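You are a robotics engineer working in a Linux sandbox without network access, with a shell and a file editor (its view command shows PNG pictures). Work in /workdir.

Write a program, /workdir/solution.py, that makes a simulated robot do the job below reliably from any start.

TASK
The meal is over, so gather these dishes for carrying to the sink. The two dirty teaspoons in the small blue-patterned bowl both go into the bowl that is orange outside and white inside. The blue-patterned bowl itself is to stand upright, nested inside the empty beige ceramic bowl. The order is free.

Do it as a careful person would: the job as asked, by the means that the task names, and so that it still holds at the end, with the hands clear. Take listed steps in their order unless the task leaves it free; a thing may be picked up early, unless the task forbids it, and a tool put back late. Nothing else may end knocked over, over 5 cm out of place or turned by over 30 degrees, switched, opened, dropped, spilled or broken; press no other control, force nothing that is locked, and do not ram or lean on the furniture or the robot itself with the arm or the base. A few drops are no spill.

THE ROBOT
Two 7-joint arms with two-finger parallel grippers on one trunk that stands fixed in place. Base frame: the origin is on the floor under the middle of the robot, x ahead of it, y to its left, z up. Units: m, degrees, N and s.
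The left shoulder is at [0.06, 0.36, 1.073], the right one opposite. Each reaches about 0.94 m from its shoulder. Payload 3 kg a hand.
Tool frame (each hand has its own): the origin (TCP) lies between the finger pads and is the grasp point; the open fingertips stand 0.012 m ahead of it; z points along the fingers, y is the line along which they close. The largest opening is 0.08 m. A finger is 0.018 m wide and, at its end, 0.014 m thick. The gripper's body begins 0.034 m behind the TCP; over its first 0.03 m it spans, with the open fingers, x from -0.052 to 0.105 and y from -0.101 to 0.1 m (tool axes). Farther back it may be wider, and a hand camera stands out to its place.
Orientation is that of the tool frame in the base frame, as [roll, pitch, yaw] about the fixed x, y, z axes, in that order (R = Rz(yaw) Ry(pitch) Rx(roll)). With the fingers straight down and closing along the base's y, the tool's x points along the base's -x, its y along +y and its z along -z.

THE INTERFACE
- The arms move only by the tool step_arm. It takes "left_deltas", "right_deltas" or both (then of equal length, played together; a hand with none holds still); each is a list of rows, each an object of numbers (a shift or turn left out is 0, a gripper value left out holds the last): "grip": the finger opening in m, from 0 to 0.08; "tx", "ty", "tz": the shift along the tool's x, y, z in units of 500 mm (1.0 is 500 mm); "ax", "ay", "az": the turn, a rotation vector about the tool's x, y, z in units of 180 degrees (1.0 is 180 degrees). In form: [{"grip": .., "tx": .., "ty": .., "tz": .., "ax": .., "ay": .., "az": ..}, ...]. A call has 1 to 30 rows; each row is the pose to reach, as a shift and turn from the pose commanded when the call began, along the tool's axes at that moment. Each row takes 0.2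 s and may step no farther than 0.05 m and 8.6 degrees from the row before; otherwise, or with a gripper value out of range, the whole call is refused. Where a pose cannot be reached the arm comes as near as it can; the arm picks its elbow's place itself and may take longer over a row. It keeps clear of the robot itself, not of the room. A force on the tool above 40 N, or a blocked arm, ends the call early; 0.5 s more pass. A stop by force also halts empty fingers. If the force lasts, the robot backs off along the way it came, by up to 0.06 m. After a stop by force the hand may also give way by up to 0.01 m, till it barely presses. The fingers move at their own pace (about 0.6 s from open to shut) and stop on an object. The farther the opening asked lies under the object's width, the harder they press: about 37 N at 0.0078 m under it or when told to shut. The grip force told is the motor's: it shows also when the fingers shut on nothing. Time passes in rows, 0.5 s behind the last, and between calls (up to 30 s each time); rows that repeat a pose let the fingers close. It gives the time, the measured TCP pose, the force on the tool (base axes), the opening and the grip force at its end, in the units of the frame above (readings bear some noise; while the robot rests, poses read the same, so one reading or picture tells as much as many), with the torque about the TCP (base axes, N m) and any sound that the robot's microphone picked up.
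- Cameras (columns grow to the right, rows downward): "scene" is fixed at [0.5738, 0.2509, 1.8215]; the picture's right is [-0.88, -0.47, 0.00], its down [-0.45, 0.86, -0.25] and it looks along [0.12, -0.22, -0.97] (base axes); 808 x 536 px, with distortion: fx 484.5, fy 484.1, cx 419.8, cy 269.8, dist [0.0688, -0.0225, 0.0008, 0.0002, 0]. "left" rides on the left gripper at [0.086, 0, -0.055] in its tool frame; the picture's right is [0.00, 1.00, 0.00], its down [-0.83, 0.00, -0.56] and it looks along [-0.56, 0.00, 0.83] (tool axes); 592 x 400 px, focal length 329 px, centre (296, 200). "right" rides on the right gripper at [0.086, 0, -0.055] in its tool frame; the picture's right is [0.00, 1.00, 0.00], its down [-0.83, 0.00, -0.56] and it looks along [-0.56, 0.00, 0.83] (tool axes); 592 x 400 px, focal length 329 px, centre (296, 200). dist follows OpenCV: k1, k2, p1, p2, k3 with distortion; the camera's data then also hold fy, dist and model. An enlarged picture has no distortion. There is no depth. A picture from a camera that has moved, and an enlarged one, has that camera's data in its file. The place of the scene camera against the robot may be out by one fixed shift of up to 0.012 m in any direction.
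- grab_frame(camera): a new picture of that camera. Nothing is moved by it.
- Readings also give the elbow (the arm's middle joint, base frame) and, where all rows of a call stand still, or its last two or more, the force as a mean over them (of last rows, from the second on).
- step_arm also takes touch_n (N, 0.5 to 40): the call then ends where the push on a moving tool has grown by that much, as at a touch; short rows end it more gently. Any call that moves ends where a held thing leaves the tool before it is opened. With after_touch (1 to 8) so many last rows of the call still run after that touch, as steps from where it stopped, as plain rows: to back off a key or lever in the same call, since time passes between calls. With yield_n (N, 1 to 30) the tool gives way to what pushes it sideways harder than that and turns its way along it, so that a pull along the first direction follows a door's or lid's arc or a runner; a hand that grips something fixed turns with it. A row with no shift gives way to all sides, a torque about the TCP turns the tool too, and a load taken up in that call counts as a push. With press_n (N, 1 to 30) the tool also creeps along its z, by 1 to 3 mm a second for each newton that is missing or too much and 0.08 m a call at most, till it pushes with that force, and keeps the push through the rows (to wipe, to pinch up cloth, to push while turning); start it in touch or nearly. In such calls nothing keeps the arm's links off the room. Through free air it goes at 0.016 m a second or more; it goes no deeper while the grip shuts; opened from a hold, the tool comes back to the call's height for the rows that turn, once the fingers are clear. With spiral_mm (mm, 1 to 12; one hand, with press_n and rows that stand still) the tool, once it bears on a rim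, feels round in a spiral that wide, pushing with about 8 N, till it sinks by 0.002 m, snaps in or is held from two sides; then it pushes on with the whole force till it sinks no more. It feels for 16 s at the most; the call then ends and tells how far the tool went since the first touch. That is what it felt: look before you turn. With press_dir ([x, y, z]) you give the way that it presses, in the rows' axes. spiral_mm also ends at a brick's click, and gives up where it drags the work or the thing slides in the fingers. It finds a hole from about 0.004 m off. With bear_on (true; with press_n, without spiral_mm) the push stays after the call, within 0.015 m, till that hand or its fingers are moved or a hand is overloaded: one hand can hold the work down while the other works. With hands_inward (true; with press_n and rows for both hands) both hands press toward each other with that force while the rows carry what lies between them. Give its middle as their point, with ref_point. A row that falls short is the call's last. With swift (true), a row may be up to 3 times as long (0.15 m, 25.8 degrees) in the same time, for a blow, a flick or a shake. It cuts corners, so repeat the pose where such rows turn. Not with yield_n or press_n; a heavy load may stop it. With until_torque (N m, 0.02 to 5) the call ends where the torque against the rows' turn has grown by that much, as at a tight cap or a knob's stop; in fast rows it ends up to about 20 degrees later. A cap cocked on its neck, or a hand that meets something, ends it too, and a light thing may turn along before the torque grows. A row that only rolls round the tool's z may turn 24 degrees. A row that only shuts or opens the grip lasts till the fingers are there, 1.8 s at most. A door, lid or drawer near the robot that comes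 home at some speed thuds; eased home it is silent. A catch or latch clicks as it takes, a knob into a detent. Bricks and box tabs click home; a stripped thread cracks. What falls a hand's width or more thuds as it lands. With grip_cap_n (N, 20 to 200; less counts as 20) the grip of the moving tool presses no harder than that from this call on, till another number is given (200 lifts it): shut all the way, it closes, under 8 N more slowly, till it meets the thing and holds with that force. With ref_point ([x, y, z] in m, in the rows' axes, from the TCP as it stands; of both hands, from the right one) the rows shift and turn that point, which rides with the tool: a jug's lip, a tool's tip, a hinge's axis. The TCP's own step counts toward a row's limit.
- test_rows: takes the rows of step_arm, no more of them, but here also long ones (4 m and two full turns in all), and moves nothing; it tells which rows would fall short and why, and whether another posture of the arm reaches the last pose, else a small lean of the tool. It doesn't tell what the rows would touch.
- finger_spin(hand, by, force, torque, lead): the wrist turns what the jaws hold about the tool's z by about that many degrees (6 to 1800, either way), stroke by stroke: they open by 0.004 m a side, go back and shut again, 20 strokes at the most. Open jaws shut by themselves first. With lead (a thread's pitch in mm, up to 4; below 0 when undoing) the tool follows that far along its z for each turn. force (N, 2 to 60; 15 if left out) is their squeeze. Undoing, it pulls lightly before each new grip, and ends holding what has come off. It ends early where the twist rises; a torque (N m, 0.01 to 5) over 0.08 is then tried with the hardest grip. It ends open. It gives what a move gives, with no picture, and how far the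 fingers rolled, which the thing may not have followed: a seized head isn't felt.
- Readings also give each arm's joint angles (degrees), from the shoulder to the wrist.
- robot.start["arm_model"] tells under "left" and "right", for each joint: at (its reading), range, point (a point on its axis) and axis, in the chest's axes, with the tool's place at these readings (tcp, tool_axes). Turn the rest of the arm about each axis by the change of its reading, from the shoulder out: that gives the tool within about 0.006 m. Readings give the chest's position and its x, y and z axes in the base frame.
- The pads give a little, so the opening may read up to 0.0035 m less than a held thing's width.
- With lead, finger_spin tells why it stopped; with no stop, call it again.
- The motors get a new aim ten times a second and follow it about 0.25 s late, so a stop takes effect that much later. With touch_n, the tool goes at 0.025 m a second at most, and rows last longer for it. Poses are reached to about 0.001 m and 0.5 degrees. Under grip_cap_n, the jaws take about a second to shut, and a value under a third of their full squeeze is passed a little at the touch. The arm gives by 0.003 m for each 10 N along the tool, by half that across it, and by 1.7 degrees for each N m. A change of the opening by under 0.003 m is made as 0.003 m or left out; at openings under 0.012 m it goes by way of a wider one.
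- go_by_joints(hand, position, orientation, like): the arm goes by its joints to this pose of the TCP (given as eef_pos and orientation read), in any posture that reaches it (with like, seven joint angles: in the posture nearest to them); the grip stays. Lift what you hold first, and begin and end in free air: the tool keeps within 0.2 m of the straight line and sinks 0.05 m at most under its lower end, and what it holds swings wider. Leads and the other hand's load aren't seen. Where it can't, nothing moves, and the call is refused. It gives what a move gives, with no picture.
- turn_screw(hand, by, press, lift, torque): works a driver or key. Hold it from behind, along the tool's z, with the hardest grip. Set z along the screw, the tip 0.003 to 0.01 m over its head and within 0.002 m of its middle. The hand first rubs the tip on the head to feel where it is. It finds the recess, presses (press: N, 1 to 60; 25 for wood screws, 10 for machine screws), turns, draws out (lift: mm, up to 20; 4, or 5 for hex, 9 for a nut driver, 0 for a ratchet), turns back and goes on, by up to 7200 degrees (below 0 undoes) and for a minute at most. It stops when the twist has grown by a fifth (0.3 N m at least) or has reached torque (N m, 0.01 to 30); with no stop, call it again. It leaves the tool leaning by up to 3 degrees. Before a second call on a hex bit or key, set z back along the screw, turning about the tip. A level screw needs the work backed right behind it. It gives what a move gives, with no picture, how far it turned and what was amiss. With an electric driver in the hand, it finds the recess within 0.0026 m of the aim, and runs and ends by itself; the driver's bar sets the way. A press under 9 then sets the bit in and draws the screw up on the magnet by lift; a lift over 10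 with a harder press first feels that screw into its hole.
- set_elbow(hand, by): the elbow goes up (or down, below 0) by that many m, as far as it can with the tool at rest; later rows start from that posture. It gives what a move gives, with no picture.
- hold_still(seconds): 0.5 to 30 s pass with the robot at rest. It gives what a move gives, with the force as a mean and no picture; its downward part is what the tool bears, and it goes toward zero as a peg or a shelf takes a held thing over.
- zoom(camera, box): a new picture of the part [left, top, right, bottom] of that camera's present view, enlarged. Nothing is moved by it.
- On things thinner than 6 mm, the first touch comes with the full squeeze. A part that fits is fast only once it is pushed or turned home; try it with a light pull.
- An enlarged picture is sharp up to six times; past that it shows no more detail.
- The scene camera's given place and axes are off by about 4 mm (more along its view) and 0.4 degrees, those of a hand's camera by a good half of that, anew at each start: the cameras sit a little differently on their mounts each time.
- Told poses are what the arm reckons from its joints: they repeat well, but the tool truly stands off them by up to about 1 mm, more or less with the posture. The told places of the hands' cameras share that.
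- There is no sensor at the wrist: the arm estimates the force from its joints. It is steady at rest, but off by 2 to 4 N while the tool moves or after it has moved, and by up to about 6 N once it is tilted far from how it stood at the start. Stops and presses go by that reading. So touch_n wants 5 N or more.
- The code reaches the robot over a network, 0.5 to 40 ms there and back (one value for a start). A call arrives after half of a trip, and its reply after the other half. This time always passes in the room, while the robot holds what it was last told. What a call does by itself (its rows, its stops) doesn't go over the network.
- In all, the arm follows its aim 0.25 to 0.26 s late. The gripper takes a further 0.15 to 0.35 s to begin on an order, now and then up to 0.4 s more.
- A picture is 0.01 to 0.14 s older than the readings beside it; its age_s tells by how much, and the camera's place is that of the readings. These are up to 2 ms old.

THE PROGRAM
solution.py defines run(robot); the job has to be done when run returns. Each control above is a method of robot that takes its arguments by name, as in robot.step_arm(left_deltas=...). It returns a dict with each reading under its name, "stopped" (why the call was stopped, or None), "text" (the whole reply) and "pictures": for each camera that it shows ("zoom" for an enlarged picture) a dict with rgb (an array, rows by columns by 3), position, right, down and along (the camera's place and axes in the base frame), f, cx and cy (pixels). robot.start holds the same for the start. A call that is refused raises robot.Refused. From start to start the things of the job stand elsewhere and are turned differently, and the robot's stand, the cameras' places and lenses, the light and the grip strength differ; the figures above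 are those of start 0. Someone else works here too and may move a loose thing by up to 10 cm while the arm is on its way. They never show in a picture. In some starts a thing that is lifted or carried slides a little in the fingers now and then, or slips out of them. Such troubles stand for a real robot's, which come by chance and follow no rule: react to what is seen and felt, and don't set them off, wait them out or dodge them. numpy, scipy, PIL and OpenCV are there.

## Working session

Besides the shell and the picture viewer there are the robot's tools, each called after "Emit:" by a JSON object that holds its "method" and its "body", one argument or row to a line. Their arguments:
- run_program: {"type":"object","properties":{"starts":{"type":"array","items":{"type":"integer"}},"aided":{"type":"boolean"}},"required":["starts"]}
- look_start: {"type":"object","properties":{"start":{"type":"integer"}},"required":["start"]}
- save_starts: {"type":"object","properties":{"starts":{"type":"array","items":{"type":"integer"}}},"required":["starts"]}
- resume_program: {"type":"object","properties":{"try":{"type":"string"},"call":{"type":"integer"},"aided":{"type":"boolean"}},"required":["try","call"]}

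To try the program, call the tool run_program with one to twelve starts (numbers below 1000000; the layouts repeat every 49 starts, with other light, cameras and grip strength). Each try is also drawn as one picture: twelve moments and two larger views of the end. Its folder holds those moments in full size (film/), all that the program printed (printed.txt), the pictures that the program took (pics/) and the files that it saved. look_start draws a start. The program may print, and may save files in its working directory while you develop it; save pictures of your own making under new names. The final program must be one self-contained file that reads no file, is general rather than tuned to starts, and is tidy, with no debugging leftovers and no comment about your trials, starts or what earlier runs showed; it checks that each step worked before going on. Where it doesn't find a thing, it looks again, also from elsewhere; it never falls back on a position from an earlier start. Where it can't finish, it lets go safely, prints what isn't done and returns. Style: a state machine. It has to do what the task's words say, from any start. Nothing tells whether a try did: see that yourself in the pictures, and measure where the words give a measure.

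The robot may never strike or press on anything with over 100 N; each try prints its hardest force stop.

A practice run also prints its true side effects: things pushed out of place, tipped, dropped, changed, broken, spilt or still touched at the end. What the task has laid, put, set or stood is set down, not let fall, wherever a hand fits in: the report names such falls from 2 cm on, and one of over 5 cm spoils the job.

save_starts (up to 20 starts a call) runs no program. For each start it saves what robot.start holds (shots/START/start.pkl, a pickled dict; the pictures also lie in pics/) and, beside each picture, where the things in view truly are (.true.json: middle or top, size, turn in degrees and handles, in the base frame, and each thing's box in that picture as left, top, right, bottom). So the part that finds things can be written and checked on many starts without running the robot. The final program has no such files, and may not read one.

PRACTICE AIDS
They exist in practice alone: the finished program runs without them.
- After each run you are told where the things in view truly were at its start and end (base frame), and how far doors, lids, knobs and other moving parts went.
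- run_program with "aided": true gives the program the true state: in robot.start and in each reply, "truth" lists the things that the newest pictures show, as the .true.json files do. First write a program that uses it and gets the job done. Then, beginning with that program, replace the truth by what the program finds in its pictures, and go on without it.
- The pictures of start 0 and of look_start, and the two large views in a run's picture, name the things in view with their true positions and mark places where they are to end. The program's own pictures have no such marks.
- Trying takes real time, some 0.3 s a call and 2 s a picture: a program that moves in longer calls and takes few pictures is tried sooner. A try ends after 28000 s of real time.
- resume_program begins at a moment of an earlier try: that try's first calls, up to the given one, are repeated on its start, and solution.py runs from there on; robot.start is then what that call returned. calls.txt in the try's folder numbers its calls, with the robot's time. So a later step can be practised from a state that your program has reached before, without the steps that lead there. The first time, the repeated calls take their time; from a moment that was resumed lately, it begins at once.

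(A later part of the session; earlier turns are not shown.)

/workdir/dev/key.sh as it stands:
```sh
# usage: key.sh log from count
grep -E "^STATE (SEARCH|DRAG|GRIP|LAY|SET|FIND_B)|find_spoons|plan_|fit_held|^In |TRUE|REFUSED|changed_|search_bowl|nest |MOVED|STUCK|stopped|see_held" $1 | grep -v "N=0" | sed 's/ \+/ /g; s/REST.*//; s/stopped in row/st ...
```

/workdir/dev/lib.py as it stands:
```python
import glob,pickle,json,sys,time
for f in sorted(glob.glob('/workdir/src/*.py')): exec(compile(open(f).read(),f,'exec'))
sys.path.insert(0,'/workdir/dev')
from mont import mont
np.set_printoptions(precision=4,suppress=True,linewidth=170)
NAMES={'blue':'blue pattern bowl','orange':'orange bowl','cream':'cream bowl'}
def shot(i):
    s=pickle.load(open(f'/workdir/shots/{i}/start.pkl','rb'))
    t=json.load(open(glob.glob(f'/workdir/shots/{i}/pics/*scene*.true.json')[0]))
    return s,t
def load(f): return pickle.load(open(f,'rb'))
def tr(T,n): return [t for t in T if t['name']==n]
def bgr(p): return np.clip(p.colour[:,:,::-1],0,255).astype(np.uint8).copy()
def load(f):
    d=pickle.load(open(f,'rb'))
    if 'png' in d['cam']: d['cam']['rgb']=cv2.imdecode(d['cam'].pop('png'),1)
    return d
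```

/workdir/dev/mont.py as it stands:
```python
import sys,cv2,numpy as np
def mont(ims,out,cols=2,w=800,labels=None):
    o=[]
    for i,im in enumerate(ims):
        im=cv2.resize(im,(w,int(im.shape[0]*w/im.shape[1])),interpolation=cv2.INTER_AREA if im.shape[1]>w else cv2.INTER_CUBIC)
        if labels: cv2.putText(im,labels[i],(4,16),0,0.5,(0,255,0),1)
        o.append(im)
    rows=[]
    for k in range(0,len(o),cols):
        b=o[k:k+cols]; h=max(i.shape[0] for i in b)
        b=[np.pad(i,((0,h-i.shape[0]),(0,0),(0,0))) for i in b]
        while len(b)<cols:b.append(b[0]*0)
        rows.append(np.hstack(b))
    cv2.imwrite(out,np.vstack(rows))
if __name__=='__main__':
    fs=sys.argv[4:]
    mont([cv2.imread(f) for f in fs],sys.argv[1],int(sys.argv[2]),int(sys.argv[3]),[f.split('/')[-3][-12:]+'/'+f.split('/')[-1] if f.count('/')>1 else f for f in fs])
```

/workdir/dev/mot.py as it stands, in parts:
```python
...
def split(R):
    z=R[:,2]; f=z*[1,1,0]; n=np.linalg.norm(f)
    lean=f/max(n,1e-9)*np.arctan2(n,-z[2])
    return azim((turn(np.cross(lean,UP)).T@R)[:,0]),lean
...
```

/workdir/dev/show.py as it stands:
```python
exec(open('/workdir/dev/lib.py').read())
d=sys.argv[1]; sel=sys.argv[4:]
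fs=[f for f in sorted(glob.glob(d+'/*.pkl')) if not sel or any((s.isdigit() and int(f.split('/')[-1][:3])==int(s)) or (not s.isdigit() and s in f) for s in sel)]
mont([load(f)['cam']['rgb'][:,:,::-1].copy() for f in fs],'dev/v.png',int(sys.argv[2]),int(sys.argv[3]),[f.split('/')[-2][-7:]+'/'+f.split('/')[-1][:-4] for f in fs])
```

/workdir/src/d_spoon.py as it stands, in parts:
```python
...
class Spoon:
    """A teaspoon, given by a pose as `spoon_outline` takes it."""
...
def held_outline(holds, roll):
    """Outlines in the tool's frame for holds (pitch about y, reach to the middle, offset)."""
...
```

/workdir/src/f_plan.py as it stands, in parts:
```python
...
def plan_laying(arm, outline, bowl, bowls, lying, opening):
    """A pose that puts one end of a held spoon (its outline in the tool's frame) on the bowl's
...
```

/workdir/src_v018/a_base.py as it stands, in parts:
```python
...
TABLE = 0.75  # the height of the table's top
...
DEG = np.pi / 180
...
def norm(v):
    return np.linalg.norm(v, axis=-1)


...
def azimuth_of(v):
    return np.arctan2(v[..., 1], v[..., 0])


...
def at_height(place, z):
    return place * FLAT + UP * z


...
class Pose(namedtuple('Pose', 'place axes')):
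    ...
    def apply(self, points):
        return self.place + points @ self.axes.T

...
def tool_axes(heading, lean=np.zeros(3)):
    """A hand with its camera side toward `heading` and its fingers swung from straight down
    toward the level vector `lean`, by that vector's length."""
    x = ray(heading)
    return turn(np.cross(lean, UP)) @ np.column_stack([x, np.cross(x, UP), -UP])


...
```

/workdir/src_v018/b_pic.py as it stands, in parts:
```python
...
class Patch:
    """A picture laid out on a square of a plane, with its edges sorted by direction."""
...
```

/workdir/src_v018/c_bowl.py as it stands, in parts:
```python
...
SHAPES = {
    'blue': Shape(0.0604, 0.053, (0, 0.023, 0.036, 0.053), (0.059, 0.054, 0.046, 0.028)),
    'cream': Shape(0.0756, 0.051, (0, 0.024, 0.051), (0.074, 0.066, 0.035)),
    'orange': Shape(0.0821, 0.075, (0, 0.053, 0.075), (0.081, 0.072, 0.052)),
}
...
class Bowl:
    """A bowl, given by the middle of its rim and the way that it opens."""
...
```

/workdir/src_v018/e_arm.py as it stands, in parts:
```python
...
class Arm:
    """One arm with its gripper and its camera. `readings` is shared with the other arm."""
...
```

Emit:
{"method": "run_program", "body": {
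  "starts": [0,52,55,63,66,69,71,76,101,106],
  "aided": true
}}

```text
start 0: the program ran to its end; ended at 355 s after 226 calls; force stops 0; side effects: none; picture: runs/022_start0/film.png
truly, at the start (base frame, m): dirty teaspoon middle [0.816, -0.042, 0.79], turned -64.0 degrees; orange bowl middle [0.654, -0.293, 0.788], turned 95.0 degrees; dirty teaspoon middle [0.785, -0.041, 0.79], turned -104.0 degrees; blue pattern bowl middle [0.8, -0.01, 0.776], turned -90.0 degrees; cream bowl middle [0.72, 0.338, 0.776], turned -45.0 degrees
truly, at the end (base frame, m): dirty teaspoon middle [0.648, -0.315, 0.791], turned -160.0 degrees; orange bowl middle [0.654, -0.293, 0.788], turned 95.0 degrees; dirty teaspoon middle [0.64, -0.29, 0.786], turned -154.0 degrees; blue pattern bowl middle [0.8, -0.01, 0.776], turned -90.0 degrees; cream bowl middle [0.72, 0.338, 0.776], turned -45.0 degrees
In LAY_SPOON, TEST drop at 0.45.
In LAY_SPOON, TEST drop at 0.47.
Not done: the blue bowl is not seen nested in the beige bowl.
real 557 robot 355.2 pics 94

start 52: the program ran to its end; ended at 308 s after 201 calls; force stops 0; side effects: none; picture: runs/022_start52/film.png
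truly, at the start (base frame, m): dirty teaspoon middle [0.766, -0.142, 0.79], turned -64.0 degrees; orange bowl middle [0.657, -0.423, 0.788], turned 51.0 degrees; dirty teaspoon middle [0.735, -0.141, 0.79], turned -104.0 degrees; blue pattern bowl middle [0.75, -0.11, 0.776], turned -90.0 degrees; cream bowl middle [0.695, 0.067, 0.776], turned -33.0 degrees; dish rag middle [0.919, 0.214, 0.753], its own corners [[0.82, 0.32, 0.754], [0.902, 0.072, 0.754], [1.012, 0.109, 0.755], [0.934, 0.354, 0.753]], 99% lying open
truly, at the end (base frame, m): dirty teaspoon middle [0.651, -0.437, 0.788], turned 114.0 degrees; orange bowl middle [0.657, -0.423, 0.788], turned 51.0 degrees; dirty teaspoon middle [0.65, -0.438, 0.786], turned -165.0 degrees; blue pattern bowl middle [0.75, -0.11, 0.776], turned -90.0 degrees; cream bowl middle [0.695, 0.067, 0.776], turned -33.0 degrees
In LAY_SPOON, TEST drop at 0.00.
In LAY_SPOON, TEST drop at 0.33.
In LAY_SPOON, there is no way to lay the spoon in the orange bowl.
Not done: the blue bowl is not seen nested in the beige bowl.
real 470 robot 307.6 pics 85

start 55: the program ran to its end; ended at 164 s after 115 calls; force stops 0; side effects: none; picture: runs/022_start55/film.png
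truly, at the start (base frame, m): dirty teaspoon middle [0.766, -0.092, 0.79], turned -64.0 degrees; orange bowl middle [0.712, -0.392, 0.788], turned -105.0 degrees; dirty teaspoon middle [0.735, -0.091, 0.79], turned -104.0 degrees; blue pattern bowl middle [0.75, -0.06, 0.776], turned -90.0 degrees; cream bowl middle [0.59, 0.326, 0.776], turned -23.0 degrees
truly, at the end (base frame, m): dirty teaspoon middle [0.704, -0.404, 0.786], turned -165.0 degrees; orange bowl middle [0.712, -0.392, 0.788], turned -105.0 degrees; dirty teaspoon middle [0.696, -0.38, 0.789], turned -162.0 degrees; blue pattern bowl middle [0.75, -0.06, 0.776], turned -90.0 degrees; cream bowl middle [0.59, 0.326, 0.776], turned -23.0 degrees
In LAY_SPOON, TEST drop at 0.69.
In LAY_SPOON, TEST drop at 0.68.
Not done: the blue bowl is not seen nested in the beige bowl.
real 271 robot 164.0 pics 50

start 63: the program ran to its end; ended at 322 s after 197 calls; force stops 0; side effects: none; picture: runs/022_start63/film.png
truly, at the start (base frame, m): dirty teaspoon middle [0.816, -0.042, 0.79], turned -64.0 degrees; orange bowl middle [0.617, -0.152, 0.788], turned 178.0 degrees; dirty teaspoon middle [0.785, -0.041, 0.79], turned -104.0 degrees; blue pattern bowl middle [0.8, -0.01, 0.776], turned -90.0 degrees; cream bowl middle [0.729, 0.248, 0.776], turned 39.0 degrees
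truly, at the end (base frame, m): dirty teaspoon middle [0.609, -0.171, 0.792], turned -158.0 degrees; orange bowl middle [0.617, -0.152, 0.788], turned 178.0 degrees; dirty teaspoon middle [0.601, -0.149, 0.787], turned -142.0 degrees; blue pattern bowl middle [0.8, -0.01, 0.776], turned -90.0 degrees; cream bowl middle [0.729, 0.248, 0.776], turned 39.0 degrees
In LAY_SPOON, TEST drop at 0.18.
In LAY_SPOON, TEST drop at 0.19.
Not done: the blue bowl is not seen nested in the beige bowl.
real 515 robot 322.1 pics 82

start 66: the program ran to its end; ended at 375 s after 241 calls; force stops 0; side effects: crumb tipped; picture: runs/022_start66/film.png
truly, at the start (base frame, m): dirty teaspoon middle [0.866, -0.092, 0.79], turned -64.0 degrees; orange bowl middle [0.688, -0.207, 0.788], turned -97.0 degrees; dirty teaspoon middle [0.835, -0.091, 0.79], turned -104.0 degrees; blue pattern bowl middle [0.85, -0.06, 0.776], turned -90.0 degrees; cream bowl middle [0.74, 0.277, 0.776], turned -137.0 degrees
truly, at the end (base frame, m): dirty teaspoon middle [0.681, -0.228, 0.792], turned -150.0 degrees; orange bowl middle [0.688, -0.207, 0.788], turned -97.0 degrees; dirty teaspoon middle [0.903, -0.119, 0.757], turned 44.0 degrees; blue pattern bowl middle [0.748, 0.052, 0.776], turned -118.0 degrees; cream bowl middle [0.74, 0.277, 0.776], turned -137.0 degrees
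In LAY_SPOON, TEST drop at 0.46.
Not done: 1 of the 2 teaspoons seen in the orange bowl.
Not done: the blue bowl is not seen nested in the beige bowl.
real 703 robot 374.7 pics 108

start 69: the program ran to its end; ended at 211 s after 144 calls; force stops 0; side effects: none; picture: runs/022_start69/film.png
truly, at the start (base frame, m): dirty teaspoon middle [0.866, -0.142, 0.79], turned -64.0 degrees; orange bowl middle [0.785, -0.43, 0.788], turned -102.0 degrees; dirty teaspoon middle [0.835, -0.141, 0.79], turned -104.0 degrees; blue pattern bowl middle [0.85, -0.11, 0.776], turned -90.0 degrees; cream bowl middle [0.7, 0.224, 0.776], turned 151.0 degrees
truly, at the end (base frame, m): dirty teaspoon middle [0.765, -0.44, 0.792], turned -113.0 degrees; orange bowl middle [0.785, -0.43, 0.788], turned -102.0 degrees; dirty teaspoon middle [0.778, -0.442, 0.786], turned -161.0 degrees; blue pattern bowl middle [0.85, -0.11, 0.776], turned -90.0 degrees; cream bowl middle [0.7, 0.224, 0.776], turned 151.0 degrees
In LAY_SPOON, TEST drop at 0.00.
In LAY_SPOON, TEST drop at 0.00.
Not done: the blue bowl is not seen nested in the beige bowl.
real 319 robot 210.7 pics 62

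start 71: the program ran to its end; ended at 215 s after 152 calls; force stops 0; side effects: none; picture: runs/022_start71/film.png
truly, at the start (base frame, m): dirty teaspoon middle [0.766, -0.092, 0.79], turned -64.0 degrees; orange bowl middle [0.594, -0.451, 0.788], turned -99.0 degrees; dirty teaspoon middle [0.735, -0.091, 0.79], turned -104.0 degrees; blue pattern bowl middle [0.75, -0.06, 0.776], turned -90.0 degrees; cream bowl middle [0.621, 0.302, 0.776], turned 75.0 degrees
truly, at the end (base frame, m): dirty teaspoon middle [0.584, -0.469, 0.791], turned -169.0 degrees; orange bowl middle [0.595, -0.451, 0.788], turned -99.0 degrees; dirty teaspoon middle [0.581, -0.442, 0.786], turned -166.0 degrees; blue pattern bowl middle [0.75, -0.06, 0.776], turned -90.0 degrees; cream bowl middle [0.621, 0.302, 0.776], turned 75.0 degrees
In LAY_SPOON, TEST drop at 0.00.
In LAY_SPOON, TEST drop at 0.15.
Not done: the blue bowl is not seen nested in the beige bowl.
real 335 robot 214.6 pics 66

start 76: the program ran to its end; ended at 196 s after 144 calls; force stops 0; side effects: none; picture: runs/022_start76/film.png
truly, at the start (base frame, m): dirty teaspoon middle [0.816, -0.142, 0.79], turned -64.0 degrees; orange bowl middle [0.652, -0.332, 0.788], turned -101.0 degrees; dirty teaspoon middle [0.785, -0.141, 0.79], turned -104.0 degrees; blue pattern bowl middle [0.8, -0.11, 0.776], turned -90.0 degrees; cream bowl middle [0.657, 0.251, 0.776], turned 45.0 degrees
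truly, at the end (base frame, m): dirty teaspoon middle [0.631, -0.323, 0.792], turned -158.0 degrees; orange bowl middle [0.652, -0.332, 0.788], turned -101.0 degrees; dirty teaspoon middle [0.643, -0.353, 0.792], turned -161.0 degrees; blue pattern bowl middle [0.8, -0.11, 0.776], turned -90.0 degrees; cream bowl middle [0.657, 0.251, 0.776], turned 45.0 degrees
In LAY_SPOON, TEST drop at 0.00.
In LAY_SPOON, TEST drop at 0.05.
Not done: the blue bowl is not seen nested in the beige bowl.
real 301 robot 196.2 pics 62

start 101: the program ran to its end; ended at 762 s after 535 calls; force stops 0; side effects: none; picture: runs/022_start101/film.png
truly, at the start (base frame, m): dirty teaspoon middle [0.766, -0.142, 0.79], turned -64.0 degrees; orange bowl middle [0.657, -0.423, 0.788], turned 51.0 degrees; dirty teaspoon middle [0.735, -0.141, 0.79], turned -104.0 degrees; blue pattern bowl middle [0.75, -0.11, 0.776], turned -90.0 degrees; cream bowl middle [0.695, 0.067, 0.776], turned -33.0 degrees; rice crumb middle [0.8, -0.298, 0.753], turned 50.0 degrees; rice crumb middle [0.812, -0.276, 0.753], turned -90.0 degrees; rice crumb middle [0.807, -0.232, 0.753], turned 120.0 degrees
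truly, at the end (base frame, m): dirty teaspoon middle [0.645, -0.446, 0.792], turned -163.0 degrees; orange bowl middle [0.657, -0.423, 0.788], turned 51.0 degrees; dirty teaspoon middle [0.641, -0.343, 0.757], turned -161.0 degrees; blue pattern bowl middle [0.706, -0.111, 0.776], turned -149.0 degrees; cream bowl middle [0.695, 0.067, 0.776], turned -33.0 degrees
In LAY_SPOON, TEST drop at 0.56.
In GRIP_BOWL, the blue bowl is out of sight.
Not done: 1 of the 2 teaspoons seen in the orange bowl.
Not done: the blue bowl is not seen nested in the beige bowl.
real 1382 robot 761.9 pics 232

start 106: the program ran to its end; ended at 622 s after 376 calls; force stops 0; side effects: none; picture: runs/022_start106/film.png
truly, at the start (base frame, m): dirty teaspoon middle [0.866, -0.092, 0.79], turned -64.0 degrees; orange bowl middle [0.768, -0.358, 0.788], turned -40.0 degrees; dirty teaspoon middle [0.835, -0.091, 0.79], turned -104.0 degrees; blue pattern bowl middle [0.85, -0.06, 0.776], turned -90.0 degrees; cream bowl middle [0.799, 0.326, 0.776], turned 59.0 degrees
truly, at the end (base frame, m): dirty teaspoon middle [0.774, -0.234, 0.757], turned -63.0 degrees; orange bowl middle [0.77, -0.362, 0.788], turned -41.0 degrees; dirty teaspoon middle [0.766, -0.378, 0.786], turned -155.0 degrees; blue pattern bowl middle [0.85, -0.06, 0.776], turned -90.0 degrees; cream bowl middle [0.799, 0.326, 0.776], turned 59.0 degrees
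In LAY_SPOON, TEST drop at 0.00.
In LAY_SPOON, TEST drop at 0.35.
In LAY_SPOON, the held thing slipped out of the fingers.
In GRIP_SPOON, the held thing slipped out of the fingers.
In LAY_SPOON, the held thing slipped out of the fingers.
In DRAG_SPOON, the right hand was held up on its way.
In DRAG_SPOON, the right hand was held up on its way.
In DRAG_SPOON, the right hand was held up on its way.
Not done: 1 of the 2 teaspoons seen in the orange bowl.
Not done: the blue bowl is not seen nested in the beige bowl.
real 871 robot 621.7 pics 164
```

```bash
cd /workdir && for s in 66; do sh dev/key.sh runs/022_start$s/log.txt 4 44; done
```

```text
In LAY_SPOON, TEST drop at 0.46.
 [22] find_spoons 10.3s N=2 [0.61 0.69] [ 0.8689 -0.0903 0.7912] [-64. 26. 2.] err [3. 1. 2.] 5 | [0.65 0.75] [ 0.9061 -0.1177 0.7589] [ 44. 5. 190.] err [ 55. 42. -47.] 133 
STATE GRIP_SPOON
 [22] plan_spoon_grasp 3.2s [ 0.8863 -0.1266 0.8112] hd -57 lean [22. -1. -0.] open 0.036
STATE LAY_SPOON
 [28] fit_held_spoon 2.9s ('0.55 pitch 14 (exp 14) [0.0448 0.0016] roll 0', ('miderr', array([ 1., -1., 3.])))
 [28] plan_laying 1.2s [ 0.6605 -0.2446 0.8377] hd -151 lean [-26. -14. -0.]
 [34] find_spoons 9.6s N=1 [0.68 0.75] [ 0.6825 -0.2305 0.7922] [-150. 31. 8.] err [ 1. -3. -0.] 3 
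 [38] find_spoons 19.8s N=1 [0.63 0.72] [ 0.9061 -0.1171 0.7586] [ 44. 5. 188.] err [67. 64. 1.] 145 
STATE GRIP_SPOON
 [38] plan_spoon_grasp 3.5s None
STATE DRAG_SPOON
 [38] plan_dragging 8.9s None
 [38] plan_better_place 0.0s [ 0.757 -0.0036 0.803 ]
STATE FIND_BOWL
 [42] find_spoons 4.9s N=1 [0.63 0.71] [ 0.9061 -0.1173 0.7591] [ 44. 5. 190.] err [67. 64. 1.] 145 
STATE GRIP_BOWL
 [42] plan_bowl_grasp 0.1s [ 0.8017 -0.0357 0.792 ] hd -114 lean [15. -7. -0.] open 0.035
 TRUE-MOVE blue [0.848, -0.001, 0.776] 0
 [44] has_moved blue MOVED [0.8502 0.0004 0.803 ] err 3 m 0.12 0.47 0.25 0.12
STATE FIND_BOWL
 [48] find_spoons 10.7s N=1 [0.48 0.79] [ 0.906 -0.1168 0.7592] [ 45. 6. 188.] err [67. 65. 2.] 145 
STATE GRIP_BOWL
 [48] plan_bowl_grasp 0.1s [ 0.7991 -0.0227 0.792 ] hd -65 lean [15. 7. -0.] open 0.035
STATE SET_BOWL
 TRUE-MOVE blue [0.847, 0.0, 0.805] 1
 [52] see_held_bowl tilt 1.2 seen 3.3 err [ 2. -1. 0.] m 0.45 0.46
 [52] plan_setting 0.0s [ 0.7016 -0.0077 0.7914] hd -86 lean [17. 1. -0.]
 TRUE-MOVE blue [0.756, -0.002, 0.802] 1
 [53] see_held_bowl tilt 0.1 seen 1.0 err [ 1. -1. 1.] m 0.39 0.40
 [53] plan_setting 0.0s [ 0.7016 -0.0076 0.7914] hd -86 lean [17. 1. -0.]
 c120 step right t176.1 [0.7016, -0.0071, 0.7919] [38, 49, -10, 93, -2, 23, -60] F [0.1, 0.9, -0.6] w 0.0028 stop 7 (right hand): the force on the tool changed by as much as was asked; the 
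 TRUE-MOVE blue [0.756, -0.001, 0.776] 0
 [57] find_spoons 5.8s N=1 [0.33 0.51] [ 0.8824 -0.0619 0.7547] [ 93. 0. 205.] err [ 9. 133. -7.] 179 
STATE SEARCH_TABLE
 [58] changed_places 0.0s [array([ 0.8862, -0.0592]), array([0.7122, 0.0608])]
 [61] find_spoons 3.9s N=1 [0.65 0.82] [ 0.9063 -0.1171 0.7564] [ 44. 5. 189.] err [68. 64. -2.] 145 
STATE GRIP_SPOON
 [61] plan_spoon_grasp 4.2s None
STATE DRAG_SPOON
 [61] plan_dragging 3.9s None
 [61] plan_better_place 0.0s [0.7458 0.0488 0.803 ]
STATE FIND_BOWL
STATE GRIP_BOWL
 [65] plan_bowl_grasp 0.1s [0.7163 0.0347 0.792 ] hd 48 lean [ 12. -11. -0.] open 0.035
```

```bash
cd /workdir && for s in 101; do sh dev/key.sh runs/022_start$s/log.txt 10 26; done; echo; sh dev/key.sh runs/022_start106/log.txt 18 46
```

```text
 [28] plan_laying 1.1s [ 0.6138 -0.455 0.8336] hd -162 lean [-11. -3. -0.]
 [34] find_spoons 4.4s N=1 [0.46 0.76] [ 0.6445 -0.4453 0.7926] [-163. 31. 8.] err [-1. 1. -1.] 3 
STATE SEARCH_TABLE
 [39] changed_places 0.0s [array([ 0.6704, -0.3325]), array([ 0.7244, -0.1915]), array([ 0.5294, -0.5425])]
 [42] find_spoons 7.6s N=1 [0.51 0.46] [ 0.6408 -0.3434 0.7546] [-161. 5. 20.] err [-10. 99. -58.] 120 
STATE GRIP_SPOON
 [42] plan_spoon_grasp 3.7s None
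STATE DRAG_SPOON
 [42] plan_dragging 6.6s None
 [42] plan_better_place 0.0s [ 0.6998 -0.1102 0.803 ]
STATE FIND_BOWL
STATE GRIP_BOWL
 [46] plan_bowl_grasp 0.1s [ 0.697 -0.1293 0.792 ] hd -70 lean [ 9. 3. -0.] open 0.035
 [49] has_moved STUCK 0.24 0.26 0.24 0.21
In GRIP_BOWL, the blue bowl is out of sight.
 [54] find_spoons 4.2s N=1 [0.53 0.77] [ 0.6442 -0.4457 0.7928] [-163. 31. 8.] err [-2. 0. -0.] 3 
STATE SEARCH_TABLE
 [59] changed_places 0.0s [array([ 0.6704, -0.3329]), array([ 0.7244, -0.1919]), array([ 0.5294, -0.5489])]
 [62] find_spoons 4.7s N=1 [0.5 0.46] [ 0.6408 -0.3434 0.7547] [-161. 5. 17.] err [-10. 99. -58.] 120 
STATE GRIP_SPOON
 [62] plan_spoon_grasp 1.4s None
STATE DRAG_SPOON
 [62] plan_dragging 1.8s None
 [62] plan_better_place 0.0s [ 0.7 -0.1105 0.803 ]
STATE FIND_BOWL
STATE GRIP_BOWL
 [66] plan_bowl_grasp 0.1s [ 0.6948 -0.1003 0.792 ] hd -100 lean [16. -3. -0.] open 0.035

 [51] changed_places 0.0s [array([ 0.7203, -0.2445]), array([ 0.8793, -0.1455]), array([0.8133, 0.0045])]
 [54] find_spoons 3.1s N=1 [0.58 0.81] [ 0.7228 -0.2117 0.7543] [-80. 6. 180.] err [ 19. -89. -3.] 143 
STATE GRIP_SPOON
 [54] plan_spoon_grasp 1.0s [ 0.7285 -0.245 0.766 ] hd -80 lean [ 6. -35. -0.] open 0.036
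STATE SEARCH_TABLE
 [62] changed_places 0.0s [array([ 0.7203, -0.2475]), array([ 0.8823, -0.1455])]
 [65] find_spoons 3.7s N=1 [0.58 0.77] [ 0.7262 -0.2167 0.7545] [-86. 6. 175.] err [ 9. -90. -3.] 142 
STATE GRIP_SPOON
 [65] plan_spoon_grasp 1.4s [ 0.7265 -0.2217 0.7646] hd 94 lean [ 1. -12. -0.] open 0.036
STATE LAY_SPOON
 c157 step right t234.7 [0.7155, -0.2235, 0.8887] [18, 34, -4, 97, -12, 52, 108] F [1.0, -1.8, 0.9] w 0.0 stop 4 (right hand): the held thing left the tool
In LAY_SPOON, the held thing slipped out of the fingers.
 TRUE-MOVE orange [0.771, -0.361, 0.788] 0
 [73] find_spoons 7.7s N=1 [0.48 0.75] [ 0.7687 -0.3775 0.7853] [-156. 26. 176.] err [-72. -35. -0.] 130 
STATE SEARCH_TABLE
 [78] changed_places 0.0s [array([ 0.7186, -0.282 ]), array([ 0.8806, -0.144 ]), array([0.8116, 0.018 ])]
 [81] find_spoons 3.6s N=2 [0.47 0.73] [ 0.722 -0.2316 0.7555] [-86. 7. 185.] err [ 10. -90. -0.] 142 | [0.41 0.59] [ 0.7691 -0.3766 0.7833] [-156. 26. 177.] err [-71. -34. -2.] 131 
STATE GRIP_SPOON
 [81] plan_spoon_grasp 1.4s [ 0.7224 -0.2366 0.7646] hd 110 lean [ 4. -11. -0.] open 0.036
STATE DRAG_SPOON
 [81] plan_dragging 1.4s [ 0.7193 -0.2409 0.7718] hd -80 lean [ 5. -28. -0.] [0.0606 0.035 0. ]
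 [85] find_spoons 5.1s N=1 [0.62 0.63] [ 0.7763 -0.1953 0.7592] [-84. 6. 196.] err [ 10. -88. 3.] 142 
STATE SEARCH_TABLE
 [86] changed_places 0.0s [array([ 0.7667, -0.1622]), array([ 0.8807, -0.1442]), array([0.8237, 0.0178])]
 [89] find_spoons 3.0s N=1 [0.61 0.81] [ 0.7806 -0.1971 0.7551] [-83. 5. 171.] err [ 15. -90. -2.] 143 
STATE GRIP_SPOON
 [89] plan_spoon_grasp 1.0s [ 0.7861 -0.2416 0.766 ] hd -83 lean [ 4. -36. -0.] open 0.036
 c213 step right t330.9 [0.786, -0.2417, 0.8159] [18, 58, -1, 69, -38, 66, -60] F [0.6, -1.0, -0.3] w 0.0 stop 5 (right hand): the held thing left the tool
In GRIP_SPOON, the held thing slipped out of the fingers.
 [97] find_spoons 4.3s N=1 [0.48 0.75] [ 0.7689 -0.3774 0.7856] [-156. 25. 176.] err [-71. -35. -0.] 131 
STATE SEARCH_TABLE
 [102] changed_places 0.0s [array([ 0.7667, -0.2672]), array([ 0.7727, -0.1742]), array([0.8237, 0.0148])]
 [105] find_spoons 3.3s N=2 [0.56 0.73] [ 0.7837 -0.2113 0.7547] [-86. 6. 182.] err [ 10. -91. -2.] 143 | [0.57 0.53] [ 0.7681 -0.3765 0.7845] [-156. 25. 179.] err [-72. -34. -1.] 130 
STATE GRIP_SPOON
 [105] plan_spoon_grasp 1.2s [ 0.786 -0.2451 0.766 ] hd -86 lean [ 2. -36. -0.] open 0.036
STATE LAY_SPOON
 c248 step right t385.7 [0.7675, -0.2472, 0.9493] [18, 43, -1, 75, -36, 74, -63] F [0.3, -1.8, 1.8] w 0.0 stop 6 (right hand): the held thing left the tool
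In LAY_SPOON, the held thing slipped out of the fingers.
 [113] find_spoons 4.3s N=1 [0.51 0.75] [ 0.7679 -0.3784 0.7866] [-155. 25. 179.] err [-72. -35. 1.] 130 
STATE SEARCH_TABLE
 [118] changed_places 0.0s [array([ 0.7696, -0.2316]), array([ 0.7246, -0.3036]), array([ 0.8806, -0.1446])]
 [121] find_spoons 3.1s N=1 [0.53 0.73] [ 0.8096 -0.2553 0.7537] [-47. 5. 181.] err [ 64. -66. -4.] 144 
STATE GRIP_SPOON
 [121] plan_spoon_grasp 1.3s None
STATE DRAG_SPOON
 [121] plan_dragging 1.7s [ 0.7789 -0.2258 0.7718] hd -100 lean [ -5. -28. -0.] [-0.035 0.0606 0. ]
 c277 step right t437.4 [0.7797, -0.225, 0.7748] [18, 66, -2, 57, -24, 72, -53] F [0.8, -0.9, 2.5] w 0.0 stop 9 (right hand): the force on the tool changed by as much as was asked; the 
```

```bash
cd /workdir && python3 dev/show.py runs/022_start106 3 420 53 104 120; cp dev/v.png dev/a.png; python3 dev/show.py runs/022_start101 3 420 40 41 39; cp dev/v.png dev/b.png; python3 dev/show.py runs/022_start66 3 420 20 60 58; python3 -c "
import cv2,numpy as np
cv2.imwrite('dev/v.png',np.vstack([cv2.imread(f'dev/{n}.png') for n in 'abv']))"; grep -n -A7 "plan_dragging" runs/022_start106/log.txt | sed -n '9,34p' | sed 's/ \+/ /g' | cut -c1-200
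```

```text
--
292: [121] plan_dragging 1.7s [ 0.7789 -0.2258 0.7718] hd -100 lean [ -5. -28. -0.] [-0.035 0.0606 0. ]
293- c274 go_b right t431.2 [0.7591, -0.2289, 0.9598] [18, 45, -2, 68, -24, 81, -56] F [-0.9, -1.6, 1.8] w 0.0 
294- c275 step right t432.9 [0.7828, -0.2031, 0.8171] [19, 64, -2, 54, -24, 77, -53] F [0.0, -0.9, 2.4] w 0.0 
295- c276 step right t435.0 [0.7791, -0.2258, 0.7863] [18, 64, -2, 59, -24, 71, -52] F [0.5, -0.5, 2.5] w 0.0 
296- c277 step right t437.4 [0.7797, -0.225, 0.7748] [18, 66, -2, 57, -24, 72, -53] F [0.8, -0.9, 2.5] w 0.0 stopped in row 9 (right hand): the force on the tool changed by as much as was asked; the 
297- c278 step right t440.4 [0.744, -0.1649, 0.7665] [22, 63, -1, 64, -24, 70, -47] F [0.7, -2.0, 0.8] w 0.0 
298-In DRAG_SPOON, the right hand was held up on its way.
299-STATE RECOVER
--
352: [145] plan_dragging 1.7s [ 0.7597 -0.1979 0.7709] hd 80 lean [ 3. 15. -0.] [-0.0181 0.0676 0. ]
353- c330 go_b right t530.0 [0.7401, -0.2029, 0.9602] [12, 30, -2, 94, 19, 52, 99] F [-0.6, -0.5, 0.7] w 0.036 
354- c331 step right t531.8 [0.7582, -0.2102, 0.8198] [10, 46, 0, 90, 22, 41, 94] F [-0.6, 0.0, 1.9] w 0.0 
355- c332 step right t533.9 [0.7591, -0.1976, 0.7854] [11, 50, 0, 88, 22, 38, 94] F [0.9, 0.0, 2.6] w 0.0 
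356- c333 step right t536.5 [0.7601, -0.1979, 0.7737] [10, 52, 1, 87, 22, 38, 93] F [0.8, 0.4, 2.2] w 0.0 stopped in row 10 (right hand): the force on the tool changed by as much as was asked; the 
357- c334 step right t539.4 [0.7423, -0.131, 0.7646] [16, 52, 1, 87, 22, 36, 99] F [-0.9, -6.0, 7.2] w 0.0 
358-In DRAG_SPOON, the right hand was held up on its way.
359-STATE RECOVER
--
386: [158] plan_dragging 1.6s [ 0.7574 -0.1931 0.7709] hd 80 lean [ 3. 15. -0.] [0. 0.07 0. ]
387- c360 go_b right t591.2 [0.7382, -0.1978, 0.9602] [13, 30, -2, 95, 20, 52, 99] F [-0.3, -1.2, 2.1] w 0.0 
388- c361 step right t593.1 [0.7542, -0.2065, 0.8191] [10, 45, 1, 91, 21, 40, 95] F [-0.6, 1.3, 1.9] w 0.0 
389- c362 step right t595.2 [0.757, -0.193, 0.7862] [11, 50, 1, 88, 21, 39, 95] F [-1.1, -1.1, 1.3] w 0.0 
390- c363 step right t597.6 [0.7579, -0.1931, 0.7738] [11, 51, 1, 87, 21, 38, 95] F [1.0, 0.7, 2.9] w 0.0 stopped in row 9 (right hand): the force on the tool changed by as much as was asked; the 
391- c364 step right t600.5 [0.7577, -0.1233, 0.7644] [16, 55, 1, 82, 20, 38, 101] F [-0.4, -2.7, 2.9] w 0.0 
392-In DRAG_SPOON, the right hand was held up on its way.
```

View /workdir/dev/v.png

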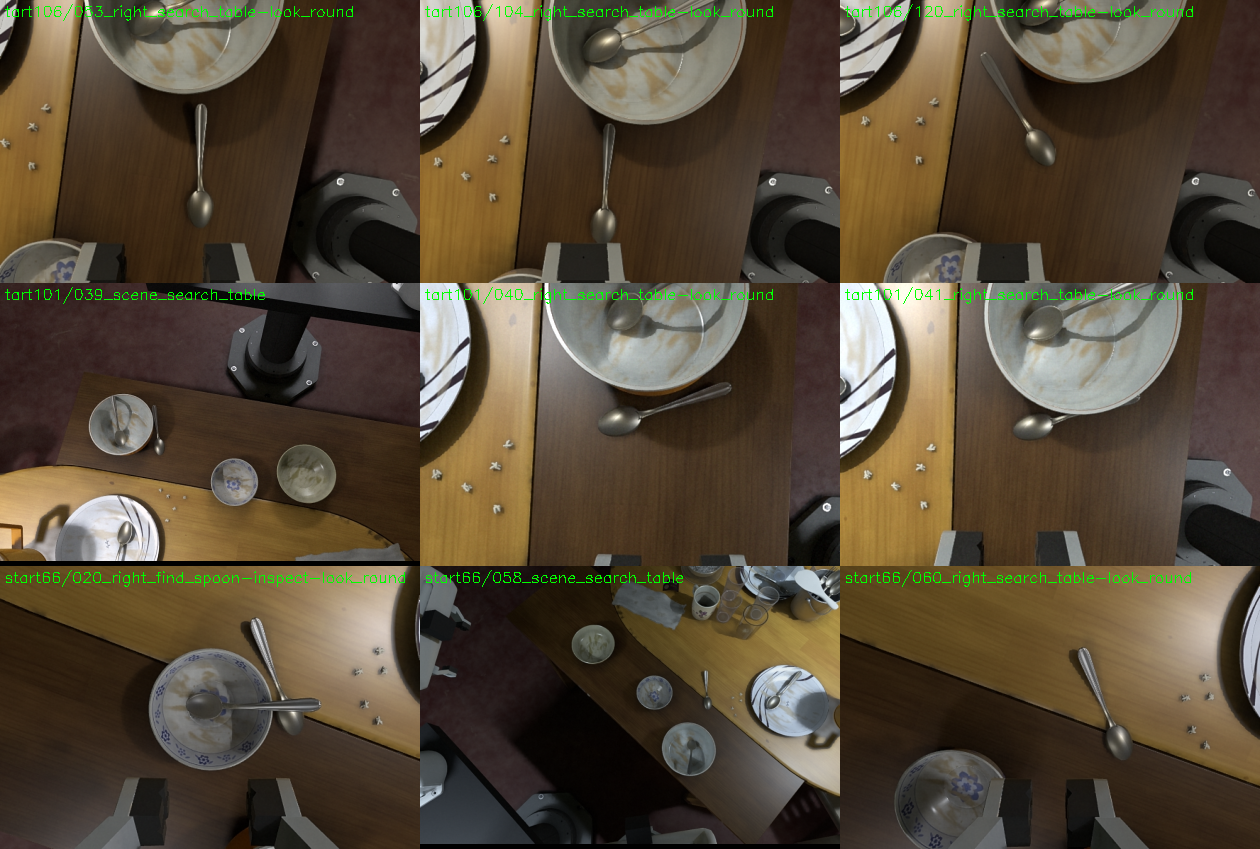

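```bash
cd /workdir && cat > dev/t22.py <<'E'
import glob,re,sys
import numpy as np
def f(s): return np.array([float(x) for x in s.split()])
for d in sorted(sum([glob.glob(f'runs/{p}*/log.txt') for p in sys.argv[1:]],[])):
    L=open(d).read().split('\n'); sp=[]
    for i,l in enumerate(L):
        if 'find_spoons' in l:
            sp=[(f(a),f(b)) for a,b in re.findall(r'\] \[([^\]]*)\] \[([^\]]*)\]',l.split('REST')[0])]
        m=re.search(r'plan_spoon_grasp \S+ \[([^\]]*)\] hd (\S+) lean \[([^\]]*)\]',l)
        if m and f(m.group(1))[2]<0.772 and L[i+1].startswith('  c'):
            p=f(m.group(1)); c,a=min(sp,key=lambda s:np.linalg.norm(s[0]-p)); al=np.array([np.cos(np.radians(a[0])),np.sin(np.radians(a[0])),0]); ln=f(m.group(3))
            ws=[];res='ok'
            for k in L[i+1:]:
                if k.startswith('STATE') and 'LAY' not in k:
                    if 'COUNT' not in k: res='miss'
                    break
                if k.startswith('In '): res='ok' if 'TEST' in k else k[3:32]; break
                w=re.search(r' w ([\d.]+)',k)
                if w and float(w.group(1))<0.017 and len(ws)<3: ws.append(float(w.group(1))*1000)
            print(d[5:-8],'down' if abs((a[2]+90)%360-180)<90 and (a[2]+90)%360>180 or (a[2]+90)%360>180 else 'up','reach %.0f'%((p-c)@al*1000),'pitch %.0f roll %.0f'%(ln@al,np.cross(al,ln)[2]),'skew %.0f'%((float(m.group(2))-a[0]+90)%180-90),np.round(ws,1),res)
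        m=re.search(r'plan_dragging \S+ \[([^\]]*)\] hd (\S+) lean \[([^\]]*)\] \[([^\]]*)\]',l)
        if m:
            p=f(m.group(1)); c,a=min(sp,key=lambda s:np.linalg.norm(s[0]-p)); sh=f(m.group(4)); al=np.array([np.cos(np.radians(a[0])),np.sin(np.radians(a[0])),0])
            nxt=None
            for k in L[i+1:]:
                if 'find_spoons' in k:
                    q=[f(a_) for a_,b in re.findall(r'\] \[([^\]]*)\] \[([^\]]*)\]',k.split('REST')[0]) if f(a_)[2]<0.77]
                    if q: nxt=q[0]; break
            print(d[5:-8],'DRAG','down' if (a[2]+90)%360>180 else 'up','reach %.0f'%((p-c)@al*1000),'lean',f(m.group(3))[:2],'shift along/across',np.round([sh@al*1000,np.cross(al,sh)[2]*1000]),'moved',nxt is not None and np.round([(nxt-c)@al*1000,np.cross(al,nxt-c)[2]*1000]))
E
python3 dev/t22.py 012 016 018 022
```

```text
012_start0 DRAG down reach -53 lean [14.  5.] shift along/across [   2. -140.] moved [ -2. -38.]
012_start0 down reach 20 pitch 36 roll 0 skew 0 [0.] GRIP_SPOON, the right hand wa
012_start0 down reach 20 pitch 36 roll 0 skew 0 [] GRIP_SPOON, the right hand wa
012_start0 down reach 20 pitch 36 roll 0 skew 0 [] GRIP_SPOON, the right hand wa
012_start0 down reach 20 pitch 36 roll 0 skew 0 [] GRIP_SPOON, the right hand wa
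012_start0 down reach 20 pitch 36 roll 0 skew 0 [] GRIP_SPOON, the right hand wa
012_start0 down reach 20 pitch 36 roll 0 skew 0 [] GRIP_SPOON, the right hand wa
012_start0 down reach 20 pitch 36 roll 0 skew 0 [] GRIP_SPOON, the right hand wa
012_start0 down reach 20 pitch 36 roll 0 skew 0 [] GRIP_SPOON, the right hand wa
012_start0 down reach 20 pitch 36 roll 0 skew 0 [] GRIP_SPOON, the right hand wa
012_start1 DRAG up reach 56 lean [  7. -39.] shift along/across [139. -15.] moved [137. -18.]
012_start1 up reach 45 pitch 0 roll 0 skew 0 [ 0.  11.2 11.2] ok
012_start18 down reach 54 pitch -36 roll -0 skew 0 [11.4 11.4 11.4] ok
012_start18 down reach 45 pitch -36 roll -0 skew 0 [11.1 11.1 11.1] ok
012_start23 up reach 45 pitch 24 roll 0 skew 0 [9.4 9.4 9.4] ok
012_start23 down reach 45 pitch 24 roll -0 skew 0 [11.1 11.2 11.1] ok
018_start75 up reach 45 pitch 23 roll -7 skew -16 [1.7 1.7 1.7] LAY_SPOON, the right hand was
022_start0 DRAG down reach 2 lean [ -7. -39.] shift along/across [ 73. -68.] moved [ 28. -25.]
022_start0 DRAG down reach 5 lean [-14. -24.] shift along/across [ 36. -93.] moved [ 31. -87.]
022_start0 down reach 45 pitch 0 roll 0 skew 0 [ 0.  10.8 10.8] ok
022_start0 DRAG down reach 5 lean [  7. -39.] shift along/across [-14. -99.] moved [ -16. -101.]
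022_start0 down reach 45 pitch 0 roll 0 skew 0 [ 0.  10.8 10.8] ok
022_start106 down reach 34 pitch 36 roll -0 skew 0 [0.] miss
022_start106 down reach 5 pitch 12 roll 0 skew 0 [5. 5. 0.] LAY_SPOON, the held thing sli
022_start106 DRAG down reach 9 lean [  5. -28.] shift along/across [-31.  63.] moved [-32.  57.]
022_start106 down reach 45 pitch 36 roll -0 skew 0 [ 0.  11.3  0. ] GRIP_SPOON, the held thing sl
022_start106 down reach 34 pitch 36 roll -1 skew 0 [0.  8.5 8.5] LAY_SPOON, the held thing sli
022_start106 DRAG down reach -43 lean [ -5. -28.] shift along/across [-68.  16.] moved [-21.   4.]
022_start106 down reach 5 pitch 31 roll -18 skew -32 [0. 0.] miss
022_start106 DRAG down reach -48 lean [ 3. 15.] shift along/across [-69.  12.] moved [-5.  1.]
022_start106 DRAG down reach -49 lean [ 3. 15.] shift along/across [-63.  31.] moved False
022_start52 up reach 34 pitch 0 roll 0 skew 0 [9.4 9.4 9.4] LAY_SPOON, there is no way to
022_start52 up reach 45 pitch 36 roll -0 skew 0 [9.4 9.4 9.4] ok
022_start55 down reach 45 pitch 0 roll -0 skew 0 [10.6 10.6 10.6] ok
022_start63 DRAG up reach -50 lean [-5. 28.] shift along/across [31. 95.] moved [31. 97.]
022_start63 up reach 20 pitch 12 roll -3 skew -16 [0.  7.9 7.9] ok
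022_start63 DRAG up reach -51 lean [-20.  35.] shift along/across [ 24. -32.] moved [ 19. -23.]
022_start63 up reach 34 pitch 2 roll 4 skew -33 [0.  1.4 1.4] ok
022_start71 down reach 45 pitch 0 roll 0 skew 0 [10.8 10.8 10.8] ok
```

```bash
cd /workdir && grep -B6 "no way to lay" runs/022_start52/log.txt | sed 's/ \+/ /g' | cut -c1-170; cat > dev/t23.py <<'E'
exec(open('dev/lib.py').read())
import types
from multiprocessing import Pool
def job(a):
    i,pitch,reach,roll=a
    s,t=shot(i); T=t if isinstance(t,list) else t.get('things',t)
    arm=Arm(types.SimpleNamespace(start=s),'right',dict(s))
    B={n:Bowl(n,at_height(np.array(tr(T,NAMES[n])[0]['centre']),TABLE+SHAPES[n].height)) for n in NAMES}; o=B['orange']
    handle=azimuth_of(o.rim-np.array([0.44,0.23,0]))-np.pi/2
    arm.readings['right_orientation']=Rotation.from_matrix(tool_axes(handle)).as_euler('xyz',degrees=True)
    ly=[Spoon(np.r_[o.rim[:2]+[-0.01,-0.021],0.792,np.radians([-163,31,0])])]
    out=held_outline(np.array([pitch*DEG,reach,-0.008]),roll)
    g=plan_laying(arm,out,o,B.values(),ly,0.02)
    if g is None: return '   --   '
    c=g.apply(out); return '%3.0f/%2.0f%s '%(((c[0,2]+c[44,2])/2-0.792)*1000,np.arccos(-g.axes[2,2])/DEG,'F' if c[0,2]>c[44,2] else ' ')
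S=[3,20,22,8]
A=[(i,p,r,0) for p in (-30,-12,0,12,30) for r in (0.005,0.02,0.034,0.045) for i in S]
with Pool(8) as P: R=P.map(job,A)
k=0
for p in (-30,-12,0,12,30):
    print('%4d'%p,' | '.join(''.join(R[k+4*j:k+4*j+4]) for j in range(4))); k+=16
E
nproc; time python3 dev/t23.py
```

```text
 c133 step right t190.0 [0.6101, -0.4295, 0.9839] [-27, 7, 20, 124, -3, 50, -190] F [0.9, 1.5, -0.3] w 0.0094 
 c134 step right t190.9 [0.6079, -0.4358, 0.985] [-28, 7, 20, 124, -3, 50, -204] F [1.2, -0.1, -1.8] w 0.0094 
 c136 step right t191.9 [0.6063, -0.4352, 0.9607] [-28, 9, 20, 125, -4, 46, -203] F [0.9, 0.0, -0.1] w 0.0094 
 [60] has_moved orange no m 0.65
 [60] fit_held_spoon 1.4s ('0.54 pitch -177 (exp -175) [0.0323 0.0098] roll 180', ('miderr', array([-1., -0., 0.])))
 [60] plan_laying 22.5s None
In LAY_SPOON, there is no way to lay the spoon in the orange bowl.
2
 -30  13/ 2F  13/ 2F  13/ 2F  13/ 2F  |  21/ 2F  21/ 2F  21/ 2F  21/ 2F  |  21/ 2F  21/ 2F  21/ 2F  21/ 2F  |  27/68   27/68   27/68   27/68  
 -12  39/50   39/50   39/50   39/50   |  27/50   27/50   27/50   27/50   |  19/50   19/50   19/50   19/50   |  11/50   11/50   11/50   11/50  
   0  27/38   27/38   27/38   27/38   |  19/38   24/44   19/38   19/38   |  16/44   16/44   16/44   11/38   |  11/38   11/38   11/38   11/38  
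  12  19/26   19/26   19/26   19/26   |  16/32   16/32   16/32   11/26   |  11/26   11/26   11/26   11/26   |  11/26   11/26   11/26   11/26  
  30  11/ 8   16/14   16/14   16/14   |  16/14   16/14   16/14   16/14   |  16/14   16/14   16/14   16/14   |  11/ 8   11/ 8   11/ 8   11/ 8  
real	2m45.599s
user	4m50.410s
sys	0m4.377s
```

```bash
cd /workdir && sed -e 's/^S=.*/S=[3]/; s/for p in (-30,-12,0,12,30) for r/for p in PP for r/; s/^for p in (-30,-12,0,12,30):/for p in PP:/; s/R\[k+4\*j:k+4\*j+4\]/R[k+j:k+j+1]/; s/k+=16/k+=4/; s/Pool(8)/Pool(2)/; 1a PP=(-36,-24,144,156,168,180,192,204,216)' dev/t23.py > dev/t24.py; time python3 dev/t24.py; grep -h "fit_held" runs/0*/log.txt | grep -E "exp -?1[0-9][0-9]" | sed 's/ \+/ /g' | cut -c1-90
```

```text
 -36  11/ 2F  |  13/ 4F  |  21/ 4F  |  39/74  
 -24  21/ 8F  |  10/ 2F  |  27/62   |  24/68  
 144  19/ 2   |  11/ 2   |  11/ 2   |  16/ 8  
 156  33/ 8   |  21/ 8   |  19/14   |  16/24  
 168    --    |    --    |  33/25   |  27/26  
 180    --    |    --    |    --    |  33/32  
 192  39/26F  |    --    |    --    |    --   
 204  27/14F  |  39/14F  |    --    |    --   
 216  19/ 2F  |  27/ 2F  |  39/ 2F  |    --   
 [63] fit_held_spoon 1.1s ('0.57 pitch 139 (exp 140) [0.0457 0.0075] roll 0', ('miderr', a
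 [60] fit_held_spoon 1.4s ('0.54 pitch -177 (exp -175) [0.0323 0.0098] roll 180', ('miderr
real	3m27.194s
user	5m40.271s
sys	0m1.072s
```

```bash
cd /workdir && cat > dev/t25.py <<'E'
exec(open('dev/lib.py').read())
P=[]
for i in range(30):
    s,t=shot(i); T=t if isinstance(t,list) else t.get('things',t)
    c={n:np.array(tr(T,NAMES[n])[0]['centre']) for n in NAMES}; P.append((c['orange']-c['blue'],c['cream']-c['blue']))
d=load(glob.glob('runs/022_start101/039*.pkl')[0]); b=np.array([0.75,-0.11,TABLE])
p=Patch(d['cam'],b,0.6,0.0012); im=np.clip(bgr(p)*1.7,0,255).astype(np.uint8)
for o,c in P:
    for q,col in ((o,(0,128,255)),(c,(0,255,0))):
        cv2.circle(im,(int(q[0]/0.0012+p.half),int(q[1]/0.0012+p.half)),3,col,-1)
for k in range(-5,6):
    cv2.putText(im,str(k/10),(int(k*0.1/0.0012+p.half),15),0,0.5,(255,255,255)); cv2.putText(im,str(k/10),(2,int(k*0.1/0.0012+p.half)),0,0.5,(255,255,255))
cv2.imwrite('dev/v.png',im)
E
python3 dev/t25.py
```

```text
(no output)
```

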